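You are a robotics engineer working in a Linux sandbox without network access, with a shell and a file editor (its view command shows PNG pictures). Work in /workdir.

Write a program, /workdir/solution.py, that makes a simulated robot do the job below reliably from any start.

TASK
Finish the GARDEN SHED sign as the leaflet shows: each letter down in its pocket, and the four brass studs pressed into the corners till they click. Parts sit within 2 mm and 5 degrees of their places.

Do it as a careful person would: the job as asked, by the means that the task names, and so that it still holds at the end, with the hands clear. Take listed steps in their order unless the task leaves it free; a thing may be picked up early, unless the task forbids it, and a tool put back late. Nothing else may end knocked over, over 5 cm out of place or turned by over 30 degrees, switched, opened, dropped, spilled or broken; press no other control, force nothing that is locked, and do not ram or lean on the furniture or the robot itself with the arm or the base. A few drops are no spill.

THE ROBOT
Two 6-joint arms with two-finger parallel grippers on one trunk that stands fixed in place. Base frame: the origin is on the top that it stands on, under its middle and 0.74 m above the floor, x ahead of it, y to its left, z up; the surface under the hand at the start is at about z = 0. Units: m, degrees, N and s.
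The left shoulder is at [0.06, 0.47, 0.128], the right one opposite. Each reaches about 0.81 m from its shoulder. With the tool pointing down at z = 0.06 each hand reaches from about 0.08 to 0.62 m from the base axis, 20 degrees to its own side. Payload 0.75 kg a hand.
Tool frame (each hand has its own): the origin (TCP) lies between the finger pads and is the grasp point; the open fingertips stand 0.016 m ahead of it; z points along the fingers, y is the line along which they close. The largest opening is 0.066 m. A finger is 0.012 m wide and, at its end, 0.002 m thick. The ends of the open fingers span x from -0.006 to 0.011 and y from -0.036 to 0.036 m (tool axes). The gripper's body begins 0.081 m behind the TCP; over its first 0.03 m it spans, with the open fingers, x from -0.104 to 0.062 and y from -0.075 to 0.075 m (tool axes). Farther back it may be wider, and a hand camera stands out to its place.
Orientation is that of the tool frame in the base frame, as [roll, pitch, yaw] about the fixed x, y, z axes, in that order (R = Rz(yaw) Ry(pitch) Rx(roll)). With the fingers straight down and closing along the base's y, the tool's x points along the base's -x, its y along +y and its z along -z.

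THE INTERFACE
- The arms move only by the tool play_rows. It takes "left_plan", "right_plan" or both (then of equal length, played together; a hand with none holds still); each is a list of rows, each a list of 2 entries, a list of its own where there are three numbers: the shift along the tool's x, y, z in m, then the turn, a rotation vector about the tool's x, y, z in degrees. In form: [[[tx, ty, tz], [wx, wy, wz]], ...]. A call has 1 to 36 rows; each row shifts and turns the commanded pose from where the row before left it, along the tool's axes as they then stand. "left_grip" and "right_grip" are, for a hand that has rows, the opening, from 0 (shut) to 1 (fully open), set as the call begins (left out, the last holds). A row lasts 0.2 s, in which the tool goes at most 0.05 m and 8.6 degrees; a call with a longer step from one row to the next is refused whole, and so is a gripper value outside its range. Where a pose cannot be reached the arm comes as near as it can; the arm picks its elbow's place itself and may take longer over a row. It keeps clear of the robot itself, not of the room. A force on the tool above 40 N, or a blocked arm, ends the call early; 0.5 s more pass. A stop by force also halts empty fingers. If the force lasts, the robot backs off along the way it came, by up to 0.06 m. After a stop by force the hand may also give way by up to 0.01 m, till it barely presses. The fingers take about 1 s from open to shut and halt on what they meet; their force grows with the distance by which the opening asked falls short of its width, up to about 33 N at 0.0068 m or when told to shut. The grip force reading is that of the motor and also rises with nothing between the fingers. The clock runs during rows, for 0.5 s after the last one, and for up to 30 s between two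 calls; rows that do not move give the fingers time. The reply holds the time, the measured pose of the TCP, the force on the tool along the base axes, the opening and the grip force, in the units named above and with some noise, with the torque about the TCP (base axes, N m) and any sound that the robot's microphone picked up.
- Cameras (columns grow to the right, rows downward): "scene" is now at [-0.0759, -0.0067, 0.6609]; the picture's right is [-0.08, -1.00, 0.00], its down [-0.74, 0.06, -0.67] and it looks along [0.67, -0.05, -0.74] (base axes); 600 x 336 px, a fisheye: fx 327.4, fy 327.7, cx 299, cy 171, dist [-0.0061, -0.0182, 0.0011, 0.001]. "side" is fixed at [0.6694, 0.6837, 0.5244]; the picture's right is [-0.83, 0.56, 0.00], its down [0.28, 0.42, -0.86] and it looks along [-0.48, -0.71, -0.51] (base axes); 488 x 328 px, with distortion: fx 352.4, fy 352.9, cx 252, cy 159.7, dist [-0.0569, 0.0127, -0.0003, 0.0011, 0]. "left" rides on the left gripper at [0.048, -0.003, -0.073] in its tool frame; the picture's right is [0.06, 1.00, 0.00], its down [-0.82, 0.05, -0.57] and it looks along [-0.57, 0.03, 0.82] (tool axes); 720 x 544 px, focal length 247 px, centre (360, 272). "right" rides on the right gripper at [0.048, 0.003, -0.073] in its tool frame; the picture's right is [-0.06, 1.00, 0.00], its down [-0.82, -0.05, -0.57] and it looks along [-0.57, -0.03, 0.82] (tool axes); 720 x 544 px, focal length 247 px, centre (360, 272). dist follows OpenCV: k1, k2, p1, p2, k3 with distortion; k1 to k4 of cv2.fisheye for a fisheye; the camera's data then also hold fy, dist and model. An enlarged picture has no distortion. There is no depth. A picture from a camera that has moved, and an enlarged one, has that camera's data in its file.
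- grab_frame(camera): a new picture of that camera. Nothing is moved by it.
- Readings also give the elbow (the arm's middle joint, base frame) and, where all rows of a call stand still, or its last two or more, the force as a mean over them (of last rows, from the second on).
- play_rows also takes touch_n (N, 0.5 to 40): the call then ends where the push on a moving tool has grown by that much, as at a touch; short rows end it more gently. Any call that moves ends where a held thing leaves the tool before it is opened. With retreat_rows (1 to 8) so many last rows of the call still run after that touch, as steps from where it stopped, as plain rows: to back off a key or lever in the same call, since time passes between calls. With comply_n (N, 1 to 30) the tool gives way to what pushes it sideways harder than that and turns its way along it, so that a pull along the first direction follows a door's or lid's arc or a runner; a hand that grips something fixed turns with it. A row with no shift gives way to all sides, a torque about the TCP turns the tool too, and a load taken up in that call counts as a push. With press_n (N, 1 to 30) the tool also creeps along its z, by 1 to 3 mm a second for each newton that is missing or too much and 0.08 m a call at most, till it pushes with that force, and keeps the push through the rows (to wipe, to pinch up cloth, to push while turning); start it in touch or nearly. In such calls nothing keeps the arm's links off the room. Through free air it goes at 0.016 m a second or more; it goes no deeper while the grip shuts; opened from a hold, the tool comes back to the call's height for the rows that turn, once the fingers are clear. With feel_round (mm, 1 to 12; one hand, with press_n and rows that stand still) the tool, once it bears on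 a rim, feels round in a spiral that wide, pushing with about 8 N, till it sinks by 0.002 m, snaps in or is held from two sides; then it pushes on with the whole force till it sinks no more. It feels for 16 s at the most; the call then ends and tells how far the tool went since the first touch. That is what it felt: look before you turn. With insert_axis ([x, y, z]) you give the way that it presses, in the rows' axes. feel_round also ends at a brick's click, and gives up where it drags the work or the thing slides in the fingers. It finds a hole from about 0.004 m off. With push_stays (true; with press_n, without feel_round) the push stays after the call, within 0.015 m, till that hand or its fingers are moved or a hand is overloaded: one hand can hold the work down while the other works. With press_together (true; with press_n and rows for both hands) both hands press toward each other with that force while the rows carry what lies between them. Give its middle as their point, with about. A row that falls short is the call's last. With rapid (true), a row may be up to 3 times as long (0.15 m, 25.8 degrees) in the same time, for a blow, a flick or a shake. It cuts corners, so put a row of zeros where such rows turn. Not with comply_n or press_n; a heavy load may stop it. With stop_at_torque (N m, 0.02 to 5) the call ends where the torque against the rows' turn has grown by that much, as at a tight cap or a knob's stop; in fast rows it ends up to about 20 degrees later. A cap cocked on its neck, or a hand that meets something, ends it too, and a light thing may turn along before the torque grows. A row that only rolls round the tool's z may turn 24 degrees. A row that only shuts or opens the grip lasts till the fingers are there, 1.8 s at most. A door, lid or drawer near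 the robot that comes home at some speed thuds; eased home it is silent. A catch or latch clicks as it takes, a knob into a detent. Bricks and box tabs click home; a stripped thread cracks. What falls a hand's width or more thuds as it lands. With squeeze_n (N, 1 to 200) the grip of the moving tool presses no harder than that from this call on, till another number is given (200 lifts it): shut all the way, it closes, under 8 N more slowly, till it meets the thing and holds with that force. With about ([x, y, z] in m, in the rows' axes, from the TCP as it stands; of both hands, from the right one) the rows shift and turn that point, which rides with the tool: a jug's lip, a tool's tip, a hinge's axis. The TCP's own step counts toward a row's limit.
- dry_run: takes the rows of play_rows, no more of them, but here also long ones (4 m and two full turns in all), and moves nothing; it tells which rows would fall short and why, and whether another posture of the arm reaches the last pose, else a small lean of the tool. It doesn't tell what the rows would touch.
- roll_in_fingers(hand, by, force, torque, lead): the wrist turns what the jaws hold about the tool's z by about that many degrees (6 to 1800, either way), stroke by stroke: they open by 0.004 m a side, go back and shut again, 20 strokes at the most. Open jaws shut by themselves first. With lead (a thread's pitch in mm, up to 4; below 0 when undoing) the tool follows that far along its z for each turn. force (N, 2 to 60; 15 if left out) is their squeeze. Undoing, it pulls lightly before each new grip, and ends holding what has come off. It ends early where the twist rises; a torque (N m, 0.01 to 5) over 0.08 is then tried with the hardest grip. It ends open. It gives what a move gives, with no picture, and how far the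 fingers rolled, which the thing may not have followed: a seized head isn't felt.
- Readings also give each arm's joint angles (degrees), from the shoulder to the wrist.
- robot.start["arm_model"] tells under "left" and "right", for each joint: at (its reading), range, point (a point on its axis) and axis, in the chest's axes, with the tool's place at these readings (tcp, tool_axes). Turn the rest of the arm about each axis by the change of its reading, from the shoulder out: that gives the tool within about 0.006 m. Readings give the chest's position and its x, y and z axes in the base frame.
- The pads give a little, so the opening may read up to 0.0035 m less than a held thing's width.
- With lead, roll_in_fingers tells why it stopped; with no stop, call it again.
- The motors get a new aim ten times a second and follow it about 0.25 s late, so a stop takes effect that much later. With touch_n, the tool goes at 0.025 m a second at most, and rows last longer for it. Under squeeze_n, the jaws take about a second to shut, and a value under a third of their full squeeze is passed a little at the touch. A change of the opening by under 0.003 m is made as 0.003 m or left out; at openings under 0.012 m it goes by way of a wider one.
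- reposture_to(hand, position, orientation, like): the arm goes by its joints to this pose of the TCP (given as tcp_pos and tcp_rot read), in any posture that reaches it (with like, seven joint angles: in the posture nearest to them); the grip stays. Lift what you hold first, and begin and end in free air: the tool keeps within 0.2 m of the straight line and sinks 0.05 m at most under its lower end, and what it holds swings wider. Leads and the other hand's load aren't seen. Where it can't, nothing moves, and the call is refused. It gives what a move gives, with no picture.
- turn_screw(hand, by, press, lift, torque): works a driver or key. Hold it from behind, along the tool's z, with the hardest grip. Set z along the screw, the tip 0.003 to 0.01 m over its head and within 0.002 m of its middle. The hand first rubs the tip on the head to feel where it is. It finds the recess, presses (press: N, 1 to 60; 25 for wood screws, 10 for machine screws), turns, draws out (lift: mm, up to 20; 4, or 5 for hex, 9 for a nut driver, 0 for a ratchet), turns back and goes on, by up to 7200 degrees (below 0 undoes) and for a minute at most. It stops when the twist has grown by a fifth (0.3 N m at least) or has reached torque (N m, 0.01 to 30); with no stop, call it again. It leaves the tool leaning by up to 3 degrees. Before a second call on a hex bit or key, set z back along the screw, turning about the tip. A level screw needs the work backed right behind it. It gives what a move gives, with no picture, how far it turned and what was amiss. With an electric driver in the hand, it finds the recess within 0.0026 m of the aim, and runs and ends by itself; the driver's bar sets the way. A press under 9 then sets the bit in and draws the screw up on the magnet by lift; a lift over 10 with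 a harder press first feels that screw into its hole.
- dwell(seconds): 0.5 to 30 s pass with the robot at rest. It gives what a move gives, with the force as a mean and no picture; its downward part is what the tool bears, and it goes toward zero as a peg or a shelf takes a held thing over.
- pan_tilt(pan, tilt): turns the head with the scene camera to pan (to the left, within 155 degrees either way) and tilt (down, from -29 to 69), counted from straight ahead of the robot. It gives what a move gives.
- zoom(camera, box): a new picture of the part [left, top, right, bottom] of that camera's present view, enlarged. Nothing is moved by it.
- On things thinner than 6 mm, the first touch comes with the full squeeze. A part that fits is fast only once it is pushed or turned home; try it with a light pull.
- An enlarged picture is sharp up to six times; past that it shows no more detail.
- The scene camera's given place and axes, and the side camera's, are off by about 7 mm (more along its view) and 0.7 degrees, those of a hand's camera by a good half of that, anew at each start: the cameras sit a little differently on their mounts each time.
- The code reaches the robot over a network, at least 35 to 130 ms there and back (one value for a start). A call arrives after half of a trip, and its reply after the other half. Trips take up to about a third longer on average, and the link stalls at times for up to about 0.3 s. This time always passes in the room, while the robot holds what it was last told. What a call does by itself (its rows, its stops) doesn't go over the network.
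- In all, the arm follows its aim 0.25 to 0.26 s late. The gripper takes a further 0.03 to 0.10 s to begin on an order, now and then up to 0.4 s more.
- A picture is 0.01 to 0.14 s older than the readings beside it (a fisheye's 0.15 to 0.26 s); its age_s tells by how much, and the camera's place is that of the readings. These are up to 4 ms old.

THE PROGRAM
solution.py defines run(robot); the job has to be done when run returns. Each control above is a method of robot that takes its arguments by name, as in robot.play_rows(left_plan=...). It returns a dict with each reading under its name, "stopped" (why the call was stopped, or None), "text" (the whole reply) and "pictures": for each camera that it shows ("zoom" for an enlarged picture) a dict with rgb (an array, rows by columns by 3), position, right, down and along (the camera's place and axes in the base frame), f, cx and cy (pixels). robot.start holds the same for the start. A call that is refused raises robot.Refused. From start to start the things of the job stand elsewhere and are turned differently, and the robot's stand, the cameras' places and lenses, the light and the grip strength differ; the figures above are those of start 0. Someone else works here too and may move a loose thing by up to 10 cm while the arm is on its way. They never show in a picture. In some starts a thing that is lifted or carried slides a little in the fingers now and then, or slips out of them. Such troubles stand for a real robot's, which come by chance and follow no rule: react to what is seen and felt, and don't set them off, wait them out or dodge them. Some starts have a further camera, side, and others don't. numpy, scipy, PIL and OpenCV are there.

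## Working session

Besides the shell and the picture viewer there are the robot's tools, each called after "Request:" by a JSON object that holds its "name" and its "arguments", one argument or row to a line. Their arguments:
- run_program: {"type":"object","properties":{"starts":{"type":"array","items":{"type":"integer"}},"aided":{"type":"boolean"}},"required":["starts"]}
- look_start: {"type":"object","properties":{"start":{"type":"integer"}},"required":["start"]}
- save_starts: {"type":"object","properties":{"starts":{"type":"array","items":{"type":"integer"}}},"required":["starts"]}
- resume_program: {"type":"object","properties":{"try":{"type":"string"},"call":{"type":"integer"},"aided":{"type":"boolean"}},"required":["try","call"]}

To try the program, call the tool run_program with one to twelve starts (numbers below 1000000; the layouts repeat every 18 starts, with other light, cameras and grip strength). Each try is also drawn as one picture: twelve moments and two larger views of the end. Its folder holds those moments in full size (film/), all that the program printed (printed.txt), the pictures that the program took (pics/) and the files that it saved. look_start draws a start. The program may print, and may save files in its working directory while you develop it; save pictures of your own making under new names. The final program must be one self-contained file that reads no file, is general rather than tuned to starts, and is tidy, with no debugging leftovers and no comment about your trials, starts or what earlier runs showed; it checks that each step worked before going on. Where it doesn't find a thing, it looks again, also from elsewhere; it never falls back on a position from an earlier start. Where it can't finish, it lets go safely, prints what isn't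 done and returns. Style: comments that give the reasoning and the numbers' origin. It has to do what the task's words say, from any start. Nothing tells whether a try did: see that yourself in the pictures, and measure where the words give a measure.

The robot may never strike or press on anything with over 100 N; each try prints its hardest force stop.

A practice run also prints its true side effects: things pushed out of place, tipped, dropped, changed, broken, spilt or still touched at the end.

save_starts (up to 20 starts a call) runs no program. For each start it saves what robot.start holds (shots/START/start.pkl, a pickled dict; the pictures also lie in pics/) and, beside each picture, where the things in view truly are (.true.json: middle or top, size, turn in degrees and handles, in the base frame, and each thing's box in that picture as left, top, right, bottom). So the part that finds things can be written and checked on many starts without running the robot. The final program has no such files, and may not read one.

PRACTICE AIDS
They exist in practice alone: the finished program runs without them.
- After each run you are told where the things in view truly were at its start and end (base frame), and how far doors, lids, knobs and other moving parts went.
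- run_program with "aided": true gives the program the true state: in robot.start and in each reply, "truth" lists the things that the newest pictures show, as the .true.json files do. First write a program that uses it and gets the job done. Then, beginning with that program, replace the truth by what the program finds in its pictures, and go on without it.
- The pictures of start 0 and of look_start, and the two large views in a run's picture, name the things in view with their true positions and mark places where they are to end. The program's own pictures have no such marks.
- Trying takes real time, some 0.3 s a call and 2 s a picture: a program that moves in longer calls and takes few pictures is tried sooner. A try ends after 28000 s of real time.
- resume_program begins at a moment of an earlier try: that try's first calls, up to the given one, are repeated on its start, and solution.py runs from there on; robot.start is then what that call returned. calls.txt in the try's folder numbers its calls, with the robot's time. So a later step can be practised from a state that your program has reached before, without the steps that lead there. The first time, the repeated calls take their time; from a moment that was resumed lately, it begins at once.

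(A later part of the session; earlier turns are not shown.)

Request:
{"name": "run_program", "arguments": {
  "starts": [105,123,124,125,141,1005,1006,1008,1012,1015],
  "aided": true
}}

```text
start 105: the program ran to its end; ended at 937 s after 645 calls; force stops 0; side effects: none; picture: runs/020_start105/film.png
truly, at the start (base frame, m): shed plaque middle [0.309, 0.037, 0.014], turned -25.0 degrees; cut g letter middle [0.365, -0.2, 0.026], turned -82.0 degrees; cut a letter middle [0.319, 0.367, 0.026], turned -87.0 degrees; cut r letter middle [0.226, 0.332, 0.017], turned -104.0 degrees; cut d letter middle [0.432, -0.24, 0.026], turned -96.0 degrees; cut e letter middle [0.388, 0.364, 0.026], turned 146.0 degrees; cut n letter middle [0.276, 0.254, 0.026], turned -77.0 degrees; cut s letter middle [0.509, -0.148, 0.018], turned 88.0 degrees; cut h letter middle [0.418, -0.31, 0.026], turned -158.0 degrees; cut e letter middle [0.296, -0.314, 0.026], turned 67.0 degrees; cut d letter middle [0.446, 0.296, 0.026], turned -20.0 degrees; brass corner stud middle [0.441, 0.421, 0.008], turned -131.0 degrees; brass corner stud middle [0.542, 0.322, 0.009], turned 165.0 degrees; brass corner stud middle [0.48, -0.2, 0.02], turned -90.0 degrees; brass corner stud middle [0.479, -0.352, 0.009], turned 43.0 degrees; letter board middle [0.38, 0.33, 0.009], turned -90.0 degrees
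truly, at the end (base frame, m): shed plaque middle [0.309, 0.037, 0.014], turned -25.0 degrees; cut g letter middle [0.221, 0.104, 0.029], turned -25.0 degrees; cut a letter middle [0.26, 0.086, 0.029], turned -24.0 degrees; cut r letter middle [0.3, 0.068, 0.029], turned -24.0 degrees; cut d letter middle [0.347, -0.033, 0.029], turned -25.0 degrees; cut e letter middle [0.378, 0.032, 0.029], turned -25.0 degrees; cut n letter middle [0.417, 0.014, 0.029], turned -24.0 degrees; cut s letter middle [0.23, 0.02, 0.029], turned -24.0 degrees; cut h letter middle [0.269, 0.003, 0.029], turned -25.0 degrees; cut e letter middle [0.308, -0.016, 0.029], turned -25.0 degrees; cut d letter middle [0.339, 0.05, 0.029], turned -25.0 degrees; brass corner stud middle [0.144, 0.031, 0.03], turned -1.0 degrees; brass corner stud middle [0.196, 0.146, 0.03], turned -89.0 degrees; brass corner stud middle [0.413, -0.092, 0.03], turned -156.0 degrees; brass corner stud middle [0.465, 0.023, 0.03], turned 56.0 degrees; blue t-shirt middle [0.36, -0.607, 0.011], its own corners (two of the hem, then the upper outer ends) [[0.314, -0.45, 0.009], [0.406, -0.45, 0.01], [0.46, -0.552, 0.01], [0.259, -0.552, 0.01]], the middle of its top edge [0.36, -0.424, 0.002], 29% lying open
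The sign is finished.

start 123: the program ran to its end; ended at 1069 s after 713 calls; force stops 0; side effects: none; picture: runs/020_start123/film.png
truly, at the start (base frame, m): shed plaque middle [0.309, 0.037, 0.014], turned -25.0 degrees; cut g letter middle [0.365, -0.2, 0.026], turned -82.0 degrees; cut a letter middle [0.319, 0.367, 0.026], turned -87.0 degrees; cut r letter middle [0.226, 0.332, 0.017], turned -104.0 degrees; cut d letter middle [0.432, -0.24, 0.026], turned -96.0 degrees; cut e letter middle [0.388, 0.364, 0.026], turned 146.0 degrees; cut n letter middle [0.276, 0.254, 0.026], turned -77.0 degrees; cut s letter middle [0.509, -0.148, 0.018], turned 88.0 degrees; cut h letter middle [0.418, -0.31, 0.026], turned -158.0 degrees; cut e letter middle [0.296, -0.314, 0.026], turned 67.0 degrees; cut d letter middle [0.446, 0.296, 0.026], turned -20.0 degrees; brass corner stud middle [0.441, 0.421, 0.008], turned -131.0 degrees; brass corner stud middle [0.542, 0.323, 0.009], turned 165.0 degrees; brass corner stud middle [0.48, -0.2, 0.02], turned -90.0 degrees; letter board middle [0.38, 0.33, 0.009], turned -90.0 degrees; spelling board middle [0.38, -0.24, 0.009], turned -90.0 degrees
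truly, at the end (base frame, m): shed plaque middle [0.309, 0.038, 0.014], turned -25.0 degrees; cut g letter middle [0.222, 0.104, 0.029], turned -25.0 degrees; cut a letter middle [0.261, 0.086, 0.029], turned -24.0 degrees; cut r letter middle [0.299, 0.069, 0.029], turned -25.0 degrees; cut d letter middle [0.347, -0.033, 0.029], turned -25.0 degrees; cut e letter middle [0.378, 0.033, 0.029], turned -25.0 degrees; cut n letter middle [0.417, 0.014, 0.029], turned -24.0 degrees; cut s letter middle [0.23, 0.021, 0.029], turned 155.0 degrees; cut h letter middle [0.27, 0.003, 0.029], turned -24.0 degrees; cut e letter middle [0.309, -0.015, 0.029], turned -25.0 degrees; cut d letter middle [0.339, 0.05, 0.029], turned -25.0 degrees; brass corner stud middle [0.143, 0.032, 0.03], turned -4.0 degrees; brass corner stud middle [0.196, 0.147, 0.03], turned -175.0 degrees; brass corner stud middle [0.412, -0.092, 0.03], turned -71.0 degrees; brass corner stud middle [0.465, 0.023, 0.03], turned 76.0 degrees; blue t-shirt middle [0.36, -0.607, 0.011], its own corners (two of the hem, then the upper outer ends) [[0.315, -0.45, 0.009], [0.407, -0.449, 0.01], [0.46, -0.552, 0.01], [0.259, -0.552, 0.01]], the middle of its top edge [0.36, -0.424, 0.002], 29% lying open
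Trying again: the plaque is not where it was
Trying again: the plaque is not where it was
Trying again: the plaque is not where it was
The sign is finished.

start 124: the program ran to its end; ended at 1075 s after 741 calls; force stops 0; side effects: none; picture: runs/020_start124/film.png
truly, at the start (base frame, m): shed plaque middle [0.315, -0.083, 0.014], turned 175.0 degrees; cut g letter middle [0.355, -0.236, 0.017], turned -168.0 degrees; cut a letter middle [0.333, 0.322, 0.018], turned 84.0 degrees; cut r letter middle [0.227, 0.25, 0.017], turned -43.0 degrees; cut d letter middle [0.434, -0.339, 0.026], turned -96.0 degrees; cut e letter middle [0.367, 0.245, 0.026], turned -5.0 degrees; cut n letter middle [0.367, 0.18, 0.026], turned 106.0 degrees; cut s letter middle [0.268, -0.279, 0.026], turned 56.0 degrees; cut h letter middle [0.47, -0.28, 0.026], turned 101.0 degrees; cut e letter middle [0.272, -0.351, 0.026], turned 128.0 degrees; cut d letter middle [0.444, 0.27, 0.026], turned 26.0 degrees; brass corner stud middle [0.542, 0.239, 0.009], turned 16.0 degrees; brass corner stud middle [0.478, 0.102, 0.009], turned -172.0 degrees; brass corner stud middle [0.345, -0.476, 0.008], turned -29.0 degrees; brass corner stud middle [0.543, -0.425, 0.009], turned -69.0 degrees; letter board middle [0.38, 0.23, 0.009], turned -90.0 degrees
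truly, at the end (base frame, m): shed plaque middle [0.315, -0.083, 0.014], turned 175.0 degrees; cut g letter middle [0.42, -0.116, 0.029], turned 175.0 degrees; cut a letter middle [0.377, -0.112, 0.029], turned 175.0 degrees; cut r letter middle [0.334, -0.108, 0.029], turned 176.0 degrees; cut d letter middle [0.291, -0.105, 0.029], turned 175.0 degrees; cut e letter middle [0.297, -0.034, 0.029], turned 175.0 degrees; cut n letter middle [0.206, -0.098, 0.029], turned 175.0 degrees; cut s letter middle [0.383, -0.04, 0.029], turned 175.0 degrees; cut h letter middle [0.34, -0.037, 0.029], turned -5.0 degrees; cut e letter middle [0.249, -0.101, 0.029], turned 175.0 degrees; cut d letter middle [0.254, -0.03, 0.029], turned 176.0 degrees; brass corner stud middle [0.458, -0.147, 0.03], turned 11.0 degrees; brass corner stud middle [0.163, -0.123, 0.03], turned -99.0 degrees; brass corner stud middle [0.173, 0.003, 0.03], turned -8.0 degrees; brass corner stud middle [0.468, -0.021, 0.03], turned -120.0 degrees; blue t-shirt middle [0.36, -0.707, 0.011], its own corners (two of the hem, then the upper outer ends) [[0.314, -0.55, 0.009], [0.406, -0.55, 0.01], [0.46, -0.652, 0.01], [0.259, -0.652, 0.01]], the middle of its top edge [0.36, -0.524, 0.002], 29% lying open
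The sign is finished.

start 125: the program ran to its end; ended at 971 s after 688 calls; force stops 0; side effects: none; picture: runs/020_start125/film.png
truly, at the start (base frame, m): shed plaque middle [0.325, -0.09, 0.014], turned -178.0 degrees; cut g letter middle [0.379, -0.345, 0.026], turned -72.0 degrees; cut a letter middle [0.31, 0.264, 0.026], turned -46.0 degrees; cut r letter middle [0.223, 0.309, 0.017], turned -98.0 degrees; cut d letter middle [0.52, -0.262, 0.019], turned 101.0 degrees; cut e letter middle [0.384, 0.167, 0.026], turned 58.0 degrees; cut n letter middle [0.266, 0.197, 0.026], turned 108.0 degrees; cut s letter middle [0.237, -0.298, 0.018], turned -67.0 degrees; cut h letter middle [0.434, -0.411, 0.026], turned -12.0 degrees; cut e letter middle [0.285, -0.393, 0.026], turned -6.0 degrees; cut d letter middle [0.432, 0.255, 0.026], turned 33.0 degrees; brass corner stud middle [0.513, 0.141, 0.009], turned 29.0 degrees; brass corner stud middle [0.57, 0.285, 0.008], turned 146.0 degrees; brass corner stud middle [0.451, -0.226, 0.009], turned -116.0 degrees; brass corner stud middle [0.48, -0.38, 0.02], turned -90.0 degrees; letter board middle [0.38, 0.23, 0.009], turned -90.0 degrees
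truly, at the end (base frame, m): shed plaque middle [0.325, -0.09, 0.014], turned -178.0 degrees; cut g letter middle [0.433, -0.111, 0.029], turned -178.0 degrees; cut a letter middle [0.39, -0.112, 0.029], turned -178.0 degrees; cut r letter middle [0.348, -0.113, 0.029], turned -178.0 degrees; cut d letter middle [0.304, -0.115, 0.029], turned -178.0 degrees; cut e letter middle [0.303, -0.042, 0.029], turned -178.0 degrees; cut n letter middle [0.219, -0.117, 0.029], turned -178.0 degrees; cut s letter middle [0.388, -0.04, 0.029], turned 2.0 degrees; cut h letter middle [0.346, -0.042, 0.029], turned -178.0 degrees; cut e letter middle [0.261, -0.116, 0.029], turned -179.0 degrees; cut d letter middle [0.26, -0.043, 0.029], turned -178.0 degrees; brass corner stud middle [0.175, -0.02, 0.03], turned -9.0 degrees; brass corner stud middle [0.179, -0.146, 0.03], turned -159.0 degrees; brass corner stud middle [0.471, -0.012, 0.03], turned -101.0 degrees; brass corner stud middle [0.474, -0.138, 0.03], turned 60.0 degrees; blue t-shirt middle [0.36, -0.707, 0.011], its own corners (two of the hem, then the upper outer ends) [[0.314, -0.55, 0.009], [0.406, -0.55, 0.01], [0.46, -0.652, 0.01], [0.259, -0.652, 0.01]], the middle of its top edge [0.36, -0.524, 0.002], 29% lying open
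The sign is finished.

start 141: the program ran to its end; ended at 991 s after 646 calls; force stops 0; side effects: none; picture: runs/020_start141/film.png
truly, at the start (base frame, m): shed plaque middle [0.309, 0.037, 0.014], turned -25.0 degrees; cut g letter middle [0.365, -0.2, 0.026], turned -82.0 degrees; cut a letter middle [0.319, 0.367, 0.026], turned -87.0 degrees; cut r letter middle [0.226, 0.332, 0.017], turned -104.0 degrees; cut d letter middle [0.432, -0.24, 0.026], turned -96.0 degrees; cut e letter middle [0.388, 0.364, 0.026], turned 146.0 degrees; cut n letter middle [0.276, 0.254, 0.026], turned -77.0 degrees; cut s letter middle [0.509, -0.148, 0.018], turned 88.0 degrees; cut h letter middle [0.418, -0.31, 0.026], turned -158.0 degrees; cut e letter middle [0.296, -0.314, 0.026], turned 67.0 degrees; cut d letter middle [0.446, 0.296, 0.026], turned -20.0 degrees; brass corner stud middle [0.441, 0.421, 0.008], turned -131.0 degrees; brass corner stud middle [0.542, 0.322, 0.009], turned 165.0 degrees; brass corner stud middle [0.48, -0.2, 0.02], turned -90.0 degrees; letter board middle [0.38, 0.33, 0.009], turned -90.0 degrees; spelling board middle [0.38, -0.24, 0.009], turned -90.0 degrees
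truly, at the end (base frame, m): shed plaque middle [0.309, 0.037, 0.014], turned -25.0 degrees; cut g letter middle [0.221, 0.103, 0.029], turned -25.0 degrees; cut a letter middle [0.26, 0.086, 0.029], turned -25.0 degrees; cut r letter middle [0.299, 0.068, 0.029], turned -24.0 degrees; cut d letter middle [0.347, -0.033, 0.029], turned -25.0 degrees; cut e letter middle [0.378, 0.032, 0.029], turned -25.0 degrees; cut n letter middle [0.416, 0.014, 0.029], turned -24.0 degrees; cut s letter middle [0.23, 0.02, 0.029], turned -25.0 degrees; cut h letter middle [0.27, 0.003, 0.029], turned -25.0 degrees; cut e letter middle [0.308, -0.015, 0.029], turned -24.0 degrees; cut d letter middle [0.339, 0.05, 0.029], turned -25.0 degrees; brass corner stud middle [0.143, 0.031, 0.03], turned -3.0 degrees; brass corner stud middle [0.196, 0.146, 0.03], turned -89.0 degrees; brass corner stud middle [0.413, -0.092, 0.03], turned -156.0 degrees; brass corner stud middle [0.465, 0.023, 0.03], turned 74.0 degrees; blue t-shirt middle [0.36, -0.607, 0.011], its own corners (two of the hem, then the upper outer ends) [[0.314, -0.45, 0.009], [0.406, -0.45, 0.01], [0.46, -0.552, 0.01], [0.259, -0.552, 0.01]], the middle of its top edge [0.36, -0.424, 0.002], 29% lying open
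The sign is finished.

start 1005: the program ran to its end; ended at 3139 s after 1799 calls; force stops 0; side effects: none; picture: runs/020_start1005/film.png
truly, at the start (base frame, m): shed plaque middle [0.309, 0.037, 0.014], turned -25.0 degrees; cut g letter middle [0.365, -0.2, 0.026], turned -82.0 degrees; cut a letter middle [0.319, 0.367, 0.026], turned -87.0 degrees; cut r letter middle [0.226, 0.332, 0.017], turned -104.0 degrees; cut d letter middle [0.432, -0.24, 0.026], turned -96.0 degrees; cut e letter middle [0.388, 0.364, 0.026], turned 146.0 degrees; cut n letter middle [0.276, 0.254, 0.026], turned -77.0 degrees; cut s letter middle [0.509, -0.148, 0.018], turned 88.0 degrees; cut h letter middle [0.418, -0.31, 0.026], turned -158.0 degrees; cut e letter middle [0.296, -0.314, 0.026], turned 67.0 degrees; cut d letter middle [0.446, 0.296, 0.026], turned -20.0 degrees; brass corner stud middle [0.441, 0.421, 0.008], turned -131.0 degrees; brass corner stud middle [0.542, 0.322, 0.009], turned 165.0 degrees; brass corner stud middle [0.48, -0.2, 0.02], turned -90.0 degrees; brass corner stud middle [0.479, -0.352, 0.009], turned 43.0 degrees; letter board middle [0.38, 0.33, 0.009], turned -90.0 degrees
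truly, at the end (base frame, m): shed plaque middle [0.309, 0.038, 0.014], turned -25.0 degrees; cut g letter middle [0.221, 0.104, 0.029], turned -25.0 degrees; cut a letter middle [0.261, 0.086, 0.029], turned -25.0 degrees; cut r letter middle [0.24, 0.099, 0.047], turned -1.0 degrees; cut d letter middle [0.347, -0.033, 0.029], turned -25.0 degrees; cut e letter middle [0.377, 0.033, 0.029], turned -25.0 degrees; cut n letter middle [0.417, 0.015, 0.029], turned -25.0 degrees; cut s letter middle [0.23, 0.021, 0.029], turned -25.0 degrees; cut h letter middle [0.269, 0.003, 0.029], turned -25.0 degrees; cut e letter middle [0.308, -0.015, 0.029], turned -25.0 degrees; cut d letter middle [0.338, 0.051, 0.029], turned -25.0 degrees; brass corner stud middle [0.143, 0.032, 0.03], turned 19.0 degrees; brass corner stud middle [0.412, -0.092, 0.03], turned 115.0 degrees; brass corner stud middle [0.196, 0.147, 0.03], turned 89.0 degrees; brass corner stud middle [0.465, 0.023, 0.03], turned -172.0 degrees; blue t-shirt middle [0.36, -0.607, 0.011], its own corners (two of the hem, then the upper outer ends) [[0.314, -0.45, 0.009], [0.406, -0.45, 0.01], [0.46, -0.552, 0.01], [0.259, -0.552, 0.01]], the middle of its top edge [0.36, -0.424, 0.002], 29% lying open
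Trying again: forced slip
Trying again: forced slip
Trying again: forced slip
Trying again: no R can be reached
Trying again: no R can be reached
Trying again: no R can be reached
Trying again: no R can be reached
Trying again: no R can be reached
Trying again: the R is not where it was
Trying again: the R is not where it was
Trying again: no R can be reached
Trying again: forced slip
Trying again: forced slip
Trying again: forced slip
Trying again: the plaque is not where it was
Trying again: no R can be reached
Trying again: no R can be reached
Trying again: the fingers did not close on the R as they should
Trying again: the R is not where it was
Trying again: no R can be reached
Trying again: no R can be reached
Trying again: no R can be reached
Trying again: the R is not where it was
Trying again: the fingers did not close on the R as they should
Trying again: no R can be reached
Not done: R (place 3) is not in

start 1006: the program ran to its end; ended at 3148 s after 1805 calls; force stops 0; side effects: none; picture: runs/020_start1006/film.png
truly, at the start (base frame, m): shed plaque middle [0.315, -0.083, 0.014], turned 175.0 degrees; cut g letter middle [0.355, -0.236, 0.017], turned -168.0 degrees; cut a letter middle [0.333, 0.322, 0.018], turned 84.0 degrees; cut r letter middle [0.227, 0.25, 0.017], turned -43.0 degrees; cut d letter middle [0.434, -0.339, 0.026], turned -96.0 degrees; cut e letter middle [0.367, 0.245, 0.026], turned -5.0 degrees; cut n letter middle [0.367, 0.18, 0.026], turned 106.0 degrees; cut s letter middle [0.268, -0.279, 0.026], turned 56.0 degrees; cut h letter middle [0.47, -0.28, 0.026], turned 101.0 degrees; cut e letter middle [0.272, -0.351, 0.026], turned 128.0 degrees; cut d letter middle [0.444, 0.27, 0.026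], turned 26.0 degrees; brass corner stud middle [0.542, 0.239, 0.009], turned 16.0 degrees; brass corner stud middle [0.478, 0.102, 0.009], turned -172.0 degrees; brass corner stud middle [0.345, -0.476, 0.008], turned -29.0 degrees; brass corner stud middle [0.543, -0.425, 0.009], turned -69.0 degrees; letter board middle [0.38, 0.23, 0.009], turned -90.0 degrees
truly, at the end (base frame, m): shed plaque middle [0.314, -0.083, 0.014], turned 175.0 degrees; cut g letter middle [0.419, -0.116, 0.029], turned 175.0 degrees; cut a letter middle [0.377, -0.112, 0.029], turned 175.0 degrees; cut r letter middle [0.334, -0.109, 0.029], turned 175.0 degrees; cut d letter middle [0.291, -0.105, 0.029], turned 175.0 degrees; cut e letter middle [0.297, -0.034, 0.029], turned 175.0 degrees; cut n letter middle [0.205, -0.098, 0.029], turned 175.0 degrees; cut s letter middle [0.383, -0.041, 0.029], turned 175.0 degrees; cut h letter middle [0.4, -0.118, 0.047], turned 29.0 degrees; cut e letter middle [0.248, -0.102, 0.029], turned 175.0 degrees; cut d letter middle [0.254, -0.03, 0.029], turned 175.0 degrees; brass corner stud middle [0.468, -0.022, 0.03], turned 145.0 degrees; brass corner stud middle [0.163, -0.123, 0.03], turned -28.0 degrees; brass corner stud middle [0.173, 0.003, 0.03], turned -11.0 degrees; brass corner stud middle [0.458, -0.148, 0.03], turned -151.0 degrees; blue t-shirt middle [0.36, -0.707, 0.011], its own corners (two of the hem, then the upper outer ends) [[0.314, -0.55, 0.009], [0.406, -0.55, 0.01], [0.46, -0.652, 0.01], [0.259, -0.652, 0.01]], the middle of its top edge [0.36, -0.524, 0.002], 29% lying open
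Trying again: forced slip
Trying again: forced slip
Trying again: no H can be reached
Trying again: no H can be reached
Trying again: no H can be reached
Trying again: no H can be reached
Trying again: no H can be reached
Trying again: no H can be reached
Trying again: no H can be reached
Trying again: no H can be reached
Trying again: no H can be reached
Trying again: forced slip
Trying again: forced slip
Trying again: forced slip
Trying again: forced slip
Trying again: no H can be reached
Trying again: no H can be reached
Trying again: the H is not where it was
Trying again: no H can be reached
Trying again: the H is not where it was
Trying again: no H can be reached
Trying again: no H can be reached
Trying again: the H is not where it was
Trying again: no H can be reached
Trying again: no H can be reached
Trying again: the plaque is not where it was
Not done: H (place 8) is not in

start 1008: the program ran to its end; ended at 1495 s after 981 calls; force stops 0; side effects: none; picture: runs/020_start1008/film.png
truly, at the start (base frame, m): shed plaque middle [0.39, -0.055, 0.014], turned -90.0 degrees; cut g letter middle [0.398, -0.289, 0.026], turned 163.0 degrees; cut a letter middle [0.503, 0.186, 0.026], turned 51.0 degrees; cut r letter middle [0.258, 0.298, 0.026], turned -117.0 degrees; cut d letter middle [0.265, -0.276, 0.026], turned 81.0 degrees; cut e letter middle [0.344, 0.26, 0.026], turned -112.0 degrees; cut n letter middle [0.24, 0.2, 0.018], turned 166.0 degrees; cut s letter middle [0.288, -0.352, 0.026], turned -121.0 degrees; cut h letter middle [0.518, -0.387, 0.023], turned 116.0 degrees; cut e letter middle [0.294, -0.431, 0.019], turned 164.0 degrees; cut d letter middle [0.382, 0.193, 0.026], turned -92.0 degrees; brass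 corner stud middle [0.455, 0.326, 0.009], turned -179.0 degrees; brass corner stud middle [0.425, 0.126, 0.009], turned 171.0 degrees; brass corner stud middle [0.48, -0.3, 0.02], turned -90.0 degrees; brass corner stud middle [0.471, -0.229, 0.009], turned 28.0 degrees; letter board middle [0.38, 0.23, 0.009], turned -90.0 degrees
truly, at the end (base frame, m): shed plaque middle [0.39, -0.055, 0.014], turned -90.0 degrees; cut g letter middle [0.414, 0.053, 0.029], turned -90.0 degrees; cut a letter middle [0.414, 0.009, 0.029], turned -90.0 degrees; cut r letter middle [0.414, -0.034, 0.029], turned -90.0 degrees; cut d letter middle [0.414, -0.076, 0.029], turned -90.0 degrees; cut e letter middle [0.342, -0.077, 0.029], turned -90.0 degrees; cut n letter middle [0.414, -0.162, 0.029], turned -90.0 degrees; cut s letter middle [0.342, 0.01, 0.029], turned 90.0 degrees; cut h letter middle [0.342, -0.033, 0.029], turned -90.0 degrees; cut e letter middle [0.414, -0.119, 0.029], turned -90.0 degrees; cut d letter middle [0.342, -0.119, 0.029], turned -90.0 degrees; brass corner stud middle [0.316, 0.093, 0.03], turned 162.0 degrees; brass corner stud middle [0.316, -0.203, 0.03], turned -81.0 degrees; brass corner stud middle [0.442, -0.203, 0.03], turned 144.0 degrees; brass corner stud middle [0.442, 0.093, 0.03], turned -15.0 degrees; blue t-shirt middle [0.36, -0.707, 0.011], its own corners (two of the hem, then the upper outer ends) [[0.314, -0.55, 0.009], [0.406, -0.55, 0.01], [0.46, -0.652, 0.01], [0.259, -0.652, 0.01]], the middle of its top edge [0.36, -0.524, 0.002], 29% lying open
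Trying again: forced slip
Trying again: forced slip
Trying again: forced slip
Trying again: forced slip
Trying again: forced slip
Trying again: forced slip
Trying again: the D is not where it was
Trying again: no D can be reached
The sign is finished.

start 1012: the program ran to its end; ended at 1106 s after 727 calls; force stops 0; side effects: none; picture: runs/020_start1012/film.png
truly, at the start (base frame, m): shed plaque middle [0.354, -0.016, 0.014], turned -169.0 degrees; cut g letter middle [0.39, -0.397, 0.017], turned -51.0 degrees; cut a letter middle [0.348, 0.343, 0.026], turned -97.0 degrees; cut r letter middle [0.266, 0.351, 0.026], turned 41.0 degrees; cut d letter middle [0.43, -0.188, 0.017], turned -99.0 degrees; cut e letter middle [0.36, 0.264, 0.026], turned -71.0 degrees; cut n letter middle [0.248, 0.282, 0.026], turned -99.0 degrees; cut s letter middle [0.273, -0.198, 0.02], turned 141.0 degrees; cut h letter middle [0.433, -0.282, 0.026], turned 5.0 degrees; cut e letter middle [0.29, -0.33, 0.026], turned -94.0 degrees; cut d letter middle [0.418, 0.309, 0.026], turned -99.0 degrees; brass corner stud middle [0.463, 0.353, 0.02], turned -85.0 degrees; brass corner stud middle [0.47, 0.274, 0.02], turned -85.0 degrees; brass corner stud middle [0.556, -0.356, 0.009], turned -124.0 degrees; brass corner stud middle [0.48, -0.33, 0.02], turned -90.0 degrees; letter board middle [0.367, 0.305, 0.009], turned -85.0 degrees
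truly, at the end (base frame, m): shed plaque middle [0.354, -0.016, 0.014], turned -169.0 degrees; cut g letter middle [0.465, -0.019, 0.029], turned -169.0 degrees; cut a letter middle [0.422, -0.027, 0.029], turned -169.0 degrees; cut r letter middle [0.38, -0.035, 0.029], turned -169.0 degrees; cut d letter middle [0.281, 0.019, 0.029], turned -169.0 degrees; cut e letter middle [0.296, -0.052, 0.029], turned -169.0 degrees; cut n letter middle [0.253, -0.059, 0.029], turned -169.0 degrees; cut s letter middle [0.408, 0.044, 0.029], turned 11.0 degrees; cut h letter middle [0.366, 0.036, 0.029], turned 11.0 degrees; cut e letter middle [0.324, 0.027, 0.029], turned -169.0 degrees; cut d letter middle [0.338, -0.044, 0.029], turned -169.0 degrees; brass corner stud middle [0.195, 0.029, 0.03], turned 124.0 degrees; brass corner stud middle [0.485, 0.085, 0.03], turned -98.0 degrees; brass corner stud middle [0.509, -0.039, 0.03], turned 108.0 degrees; brass corner stud middle [0.219, -0.095, 0.03], turned -180.0 degrees; blue t-shirt middle [0.36, -0.657, 0.011], its own corners (two of the hem, then the upper outer ends) [[0.315, -0.5, 0.009], [0.407, -0.499, 0.01], [0.46, -0.602, 0.01], [0.259, -0.602, 0.01]], the middle of its top edge [0.36, -0.474, 0.002], 29% lying open
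Trying again: forced slip
Trying again: forced slip
Trying again: forced slip
Trying again: forced slip
Trying again: forced slip
Trying again: forced slip
The sign is finished.

start 1015: the program ran to its end; ended at 1189 s after 816 calls; force stops 0; side effects: none; picture: runs/020_start1015/film.png
truly, at the start (base frame, m): shed plaque middle [0.346, -0.069, 0.014], turned 177.0 degrees; cut g letter middle [0.384, -0.246, 0.019], turned 1.0 degrees; cut a letter middle [0.403, 0.227, 0.026], turned -130.0 degrees; cut r letter middle [0.237, 0.241, 0.02], turned -90.0 degrees; cut d letter middle [0.449, -0.294, 0.026], turned 49.0 degrees; cut e letter middle [0.369, 0.157, 0.026], turned -165.0 degrees; cut n letter middle [0.288, 0.141, 0.022], turned 19.0 degrees; cut s letter middle [0.299, -0.275, 0.026], turned 78.0 degrees; cut h letter middle [0.534, -0.258, 0.017], turned 1.0 degrees; cut e letter middle [0.409, -0.393, 0.026], turned -71.0 degrees; cut d letter middle [0.432, 0.158, 0.026], turned 152.0 degrees; brass corner stud middle [0.464, 0.32, 0.009], turned -29.0 degrees; brass corner stud middle [0.519, 0.146, 0.009], turned 73.0 degrees; brass corner stud middle [0.544, -0.359, 0.009], turned -110.0 degrees; brass corner stud middle [0.48, -0.38, 0.02], turned -90.0 degrees; letter board middle [0.38, 0.23, 0.009], turned -90.0 degrees
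truly, at the end (base frame, m): shed plaque middle [0.346, -0.069, 0.014], turned 177.0 degrees; cut g letter middle [0.452, -0.098, 0.029], turned 178.0 degrees; cut a letter middle [0.41, -0.096, 0.029], turned 178.0 degrees; cut r letter middle [0.366, -0.094, 0.029], turned 177.0 degrees; cut d letter middle [0.324, -0.092, 0.029], turned 177.0 degrees; cut e letter middle [0.327, -0.02, 0.029], turned 178.0 degrees; cut n letter middle [0.238, -0.089, 0.029], turned 177.0 degrees; cut s letter middle [0.413, -0.024, 0.029], turned 177.0 degrees; cut h letter middle [0.37, -0.022, 0.029], turned 178.0 degrees; cut e letter middle [0.281, -0.09, 0.029], turned 177.0 degrees; cut d letter middle [0.284, -0.018, 0.029], turned 178.0 degrees; brass corner stud middle [0.202, 0.011, 0.03], turned 31.0 degrees; brass corner stud middle [0.196, -0.114, 0.03], turned 32.0 degrees; brass corner stud middle [0.497, -0.002, 0.03], turned -105.0 degrees; brass corner stud middle [0.492, -0.128, 0.03], turned 78.0 degrees; blue t-shirt middle [0.36, -0.707, 0.011], its own corners (two of the hem, then the upper outer ends) [[0.315, -0.55, 0.009], [0.407, -0.549, 0.01], [0.46, -0.652, 0.01], [0.259, -0.652, 0.01]], the middle of its top edge [0.36, -0.524, 0.002], 29% lying open
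Trying again: forced slip
Trying again: forced slip
Trying again: forced slip
Trying again: forced slip
Trying again: the E is not where it was
Trying again: forced slip
Trying again: forced slip
The sign is finished.
```

```bash
cd /workdir && ls && wc -l src/*.py && python tools/sum.py 020 | head -150
```

```text
__pycache__
pics
runs
shots
solution.py
src
start0
tools
v
   99 src/a_base.py
  222 src/b_shapes.py
  224 src/c_vision.py
  160 src/d_recognise.py
  244 src/e_scene.py
  214 src/f_arm.py
  217 src/g_plan.py
  281 src/h_hand.py
  260 src/i_job.py
 1921 total
020_start1005 3138s real 3515 F18 phantoms 42 lA># lA># rG>.. lR90v lR># rR120 lR76 lN>. lD>. lE>.... rH># rH>... rS46v lS>.... rE>. rD># rD>.. lo48>.P ro># ro90v lo48>.>.P lo180v lo90v ro48>.P ro180v ro90v lo48>.P lR59 rR120 rR127 rR62 LOW v170:R0.55 v186:R0.46 v430:R0.62 v450:R0.43 v525:R0.45 v544:R0.62
      c236 v74 Trying again: no R can be reached
      c282 v90 Trying again: no R can be reached
      c338 v109 Trying again: no R can be reached
      c384 v125 Trying again: no R can be reached
      c446 v146 Trying again: no R can be reached
      c517 v170 Trying again: the R is not where it was
      c562 v186 Trying again: the R is not where it was
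      c612 v203 Trying again: no R can be reached
      c1067 v329 Trying again: the plaque is not where it was
      c1304 v396 Trying again: no R can be reached
      c1352 v413 Trying again: no R can be reached
      c1405 v430 Trying again: the fingers did not close on the R as they should
      c1461 v450 Trying again: the R is not where it was
      c1509 v467 Trying again: no R can be reached
020_start1006 3148s real 3507 F19 phantoms 25 lA47v rA>. rG90v# rG179v lG89v rG>. lR89v rR>. lN>. rD>... rE>. rH># rS>. lE># lE>. lD>. ro48>.P lo90v# lo180v lo90v ro48>.(proud 1.1)P lo180v# lo180v# lo48>.P ro180v lo90v lH56 lH65 lH52 ro48>.>.....P LOW v431:H0.49 v463:H0.43 v512:H0.48
      c434 v134 Trying again: no H can be reached
      c488 v154 Trying again: no H can be reached
      c539 v172 Trying again: no H can be reached
      c589 v190 Trying again: no H can be reached
      c636 v206 Trying again: no H can be reached
      c691 v226 Trying again: no H can be reached
      c739 v242 Trying again: no H can be reached
      c793 v260 Trying again: no H can be reached
      c839 v276 Trying again: no H can be reached
      c1284 v399 Trying again: no H can be reached
      c1334 v416 Trying again: no H can be reached
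      c1377 v431 Trying again: the H is not where it was
      c1423 v447 Trying again: no H can be reached
      c1467 v463 Trying again: the H is not where it was
020_start1008 1495s real 1954 F16 phantoms 8 lA># lA># lA>. rG>... lR>..... lN44v# lN179v rN90v# lN180v rN90v rN>. rD>. rE30>. rH34># rH>. rS>. lE>. lD># lD67 rD16>. ro>.P lo90v lo48>.P lo180v ro90v ro48>.P ro180v ro90v lo48>.P LOW v60:R0.69 v182:D0.16
      c606 v182 Trying again: the D is not where it was
      c675 v206 Trying again: no D can be reached
020_start1012 1105s real 1542 F16 phantoms 0 lA># rA># rG91v rG>........ lR>. lN># rN>. lD>. rE># lE>.. rH>. rS34>. rE89v# lE># lE>. rD89v lD>. ro>.(proud 1.1)P lo>.P lo>.P ro90v ro48>.P  
020_start1015 1188s real 1670 F18 phantoms 0 lAv rA>... rG30>. lR32v# lRv# rR>.. lN31># lN># lN>... rD>. rE rE>... rH90v rH>... rS># rS>... lE>. lD># lD>. lo>.P lo>.P ro>.P ro180v ro90v ro90v ro48>.P LOW v101:E0.07
      c337 v101 Trying again: the E is not where it was
020_start105 936s real 1368 F20 phantoms 0 lA>. rG>..... lR90v lR>. lN>. lD>. lE>. rH>. rS45>. rE>. rD>. lo48>.P ro>.P lo180v lo90v lo48>.P ro180v ro90v lo48>.P  
020_start123 1068s real 1543 F18 phantoms 0 lA>. rG>. lR89v lR>. lN>. lD>. lE>. rH>. rS46v lS>..>.>.>. rE>. rD>. lo48>.P ro>.P lo180v lo90v lo48>.P ro180v ro90v lo48>.P LOW v24:A0.69
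      c349 v113 Trying again: the plaque is not where it was
      c369 v118 Trying again: the plaque is not where it was
      c389 v123 Trying again: the plaque is not where it was
020_start124 1075s real 1525 F16 phantoms 0 lA48v rA>.... rG89v rG>. lR89v rR>.. lN>. rD>. rE>. rH>. rS>.. lE>.. lD>. ro48>.P lo90v ro48>.(proud 1.2)P lo180v lo90v ro48>.(proud 1.1)P ro180v lo90v ro48>...(proud 1.2)P LOW v25:A0.67 v26:A0.69
020_start125 971s real 1432 F16 phantoms 0 lA>.. rG>. lR89v lR91v rR>. lN>. rD30v rD>. rE>. rH>... rS27>. lE>..... lD>. lo>.P lo48>..P ro>.P ro180v lo89v ro48>.P LOW v26:A0.63
020_start141 990s real 1441 F15 phantoms 0 lA>. rG>.... lR90v lR>.. lN>. lD>. lE>. rH>. rS46>.. rE>. rD>... lo48>.P ro>.P lo180v lo90v lo48>.P ro180v ro90v lo48>.P  
```

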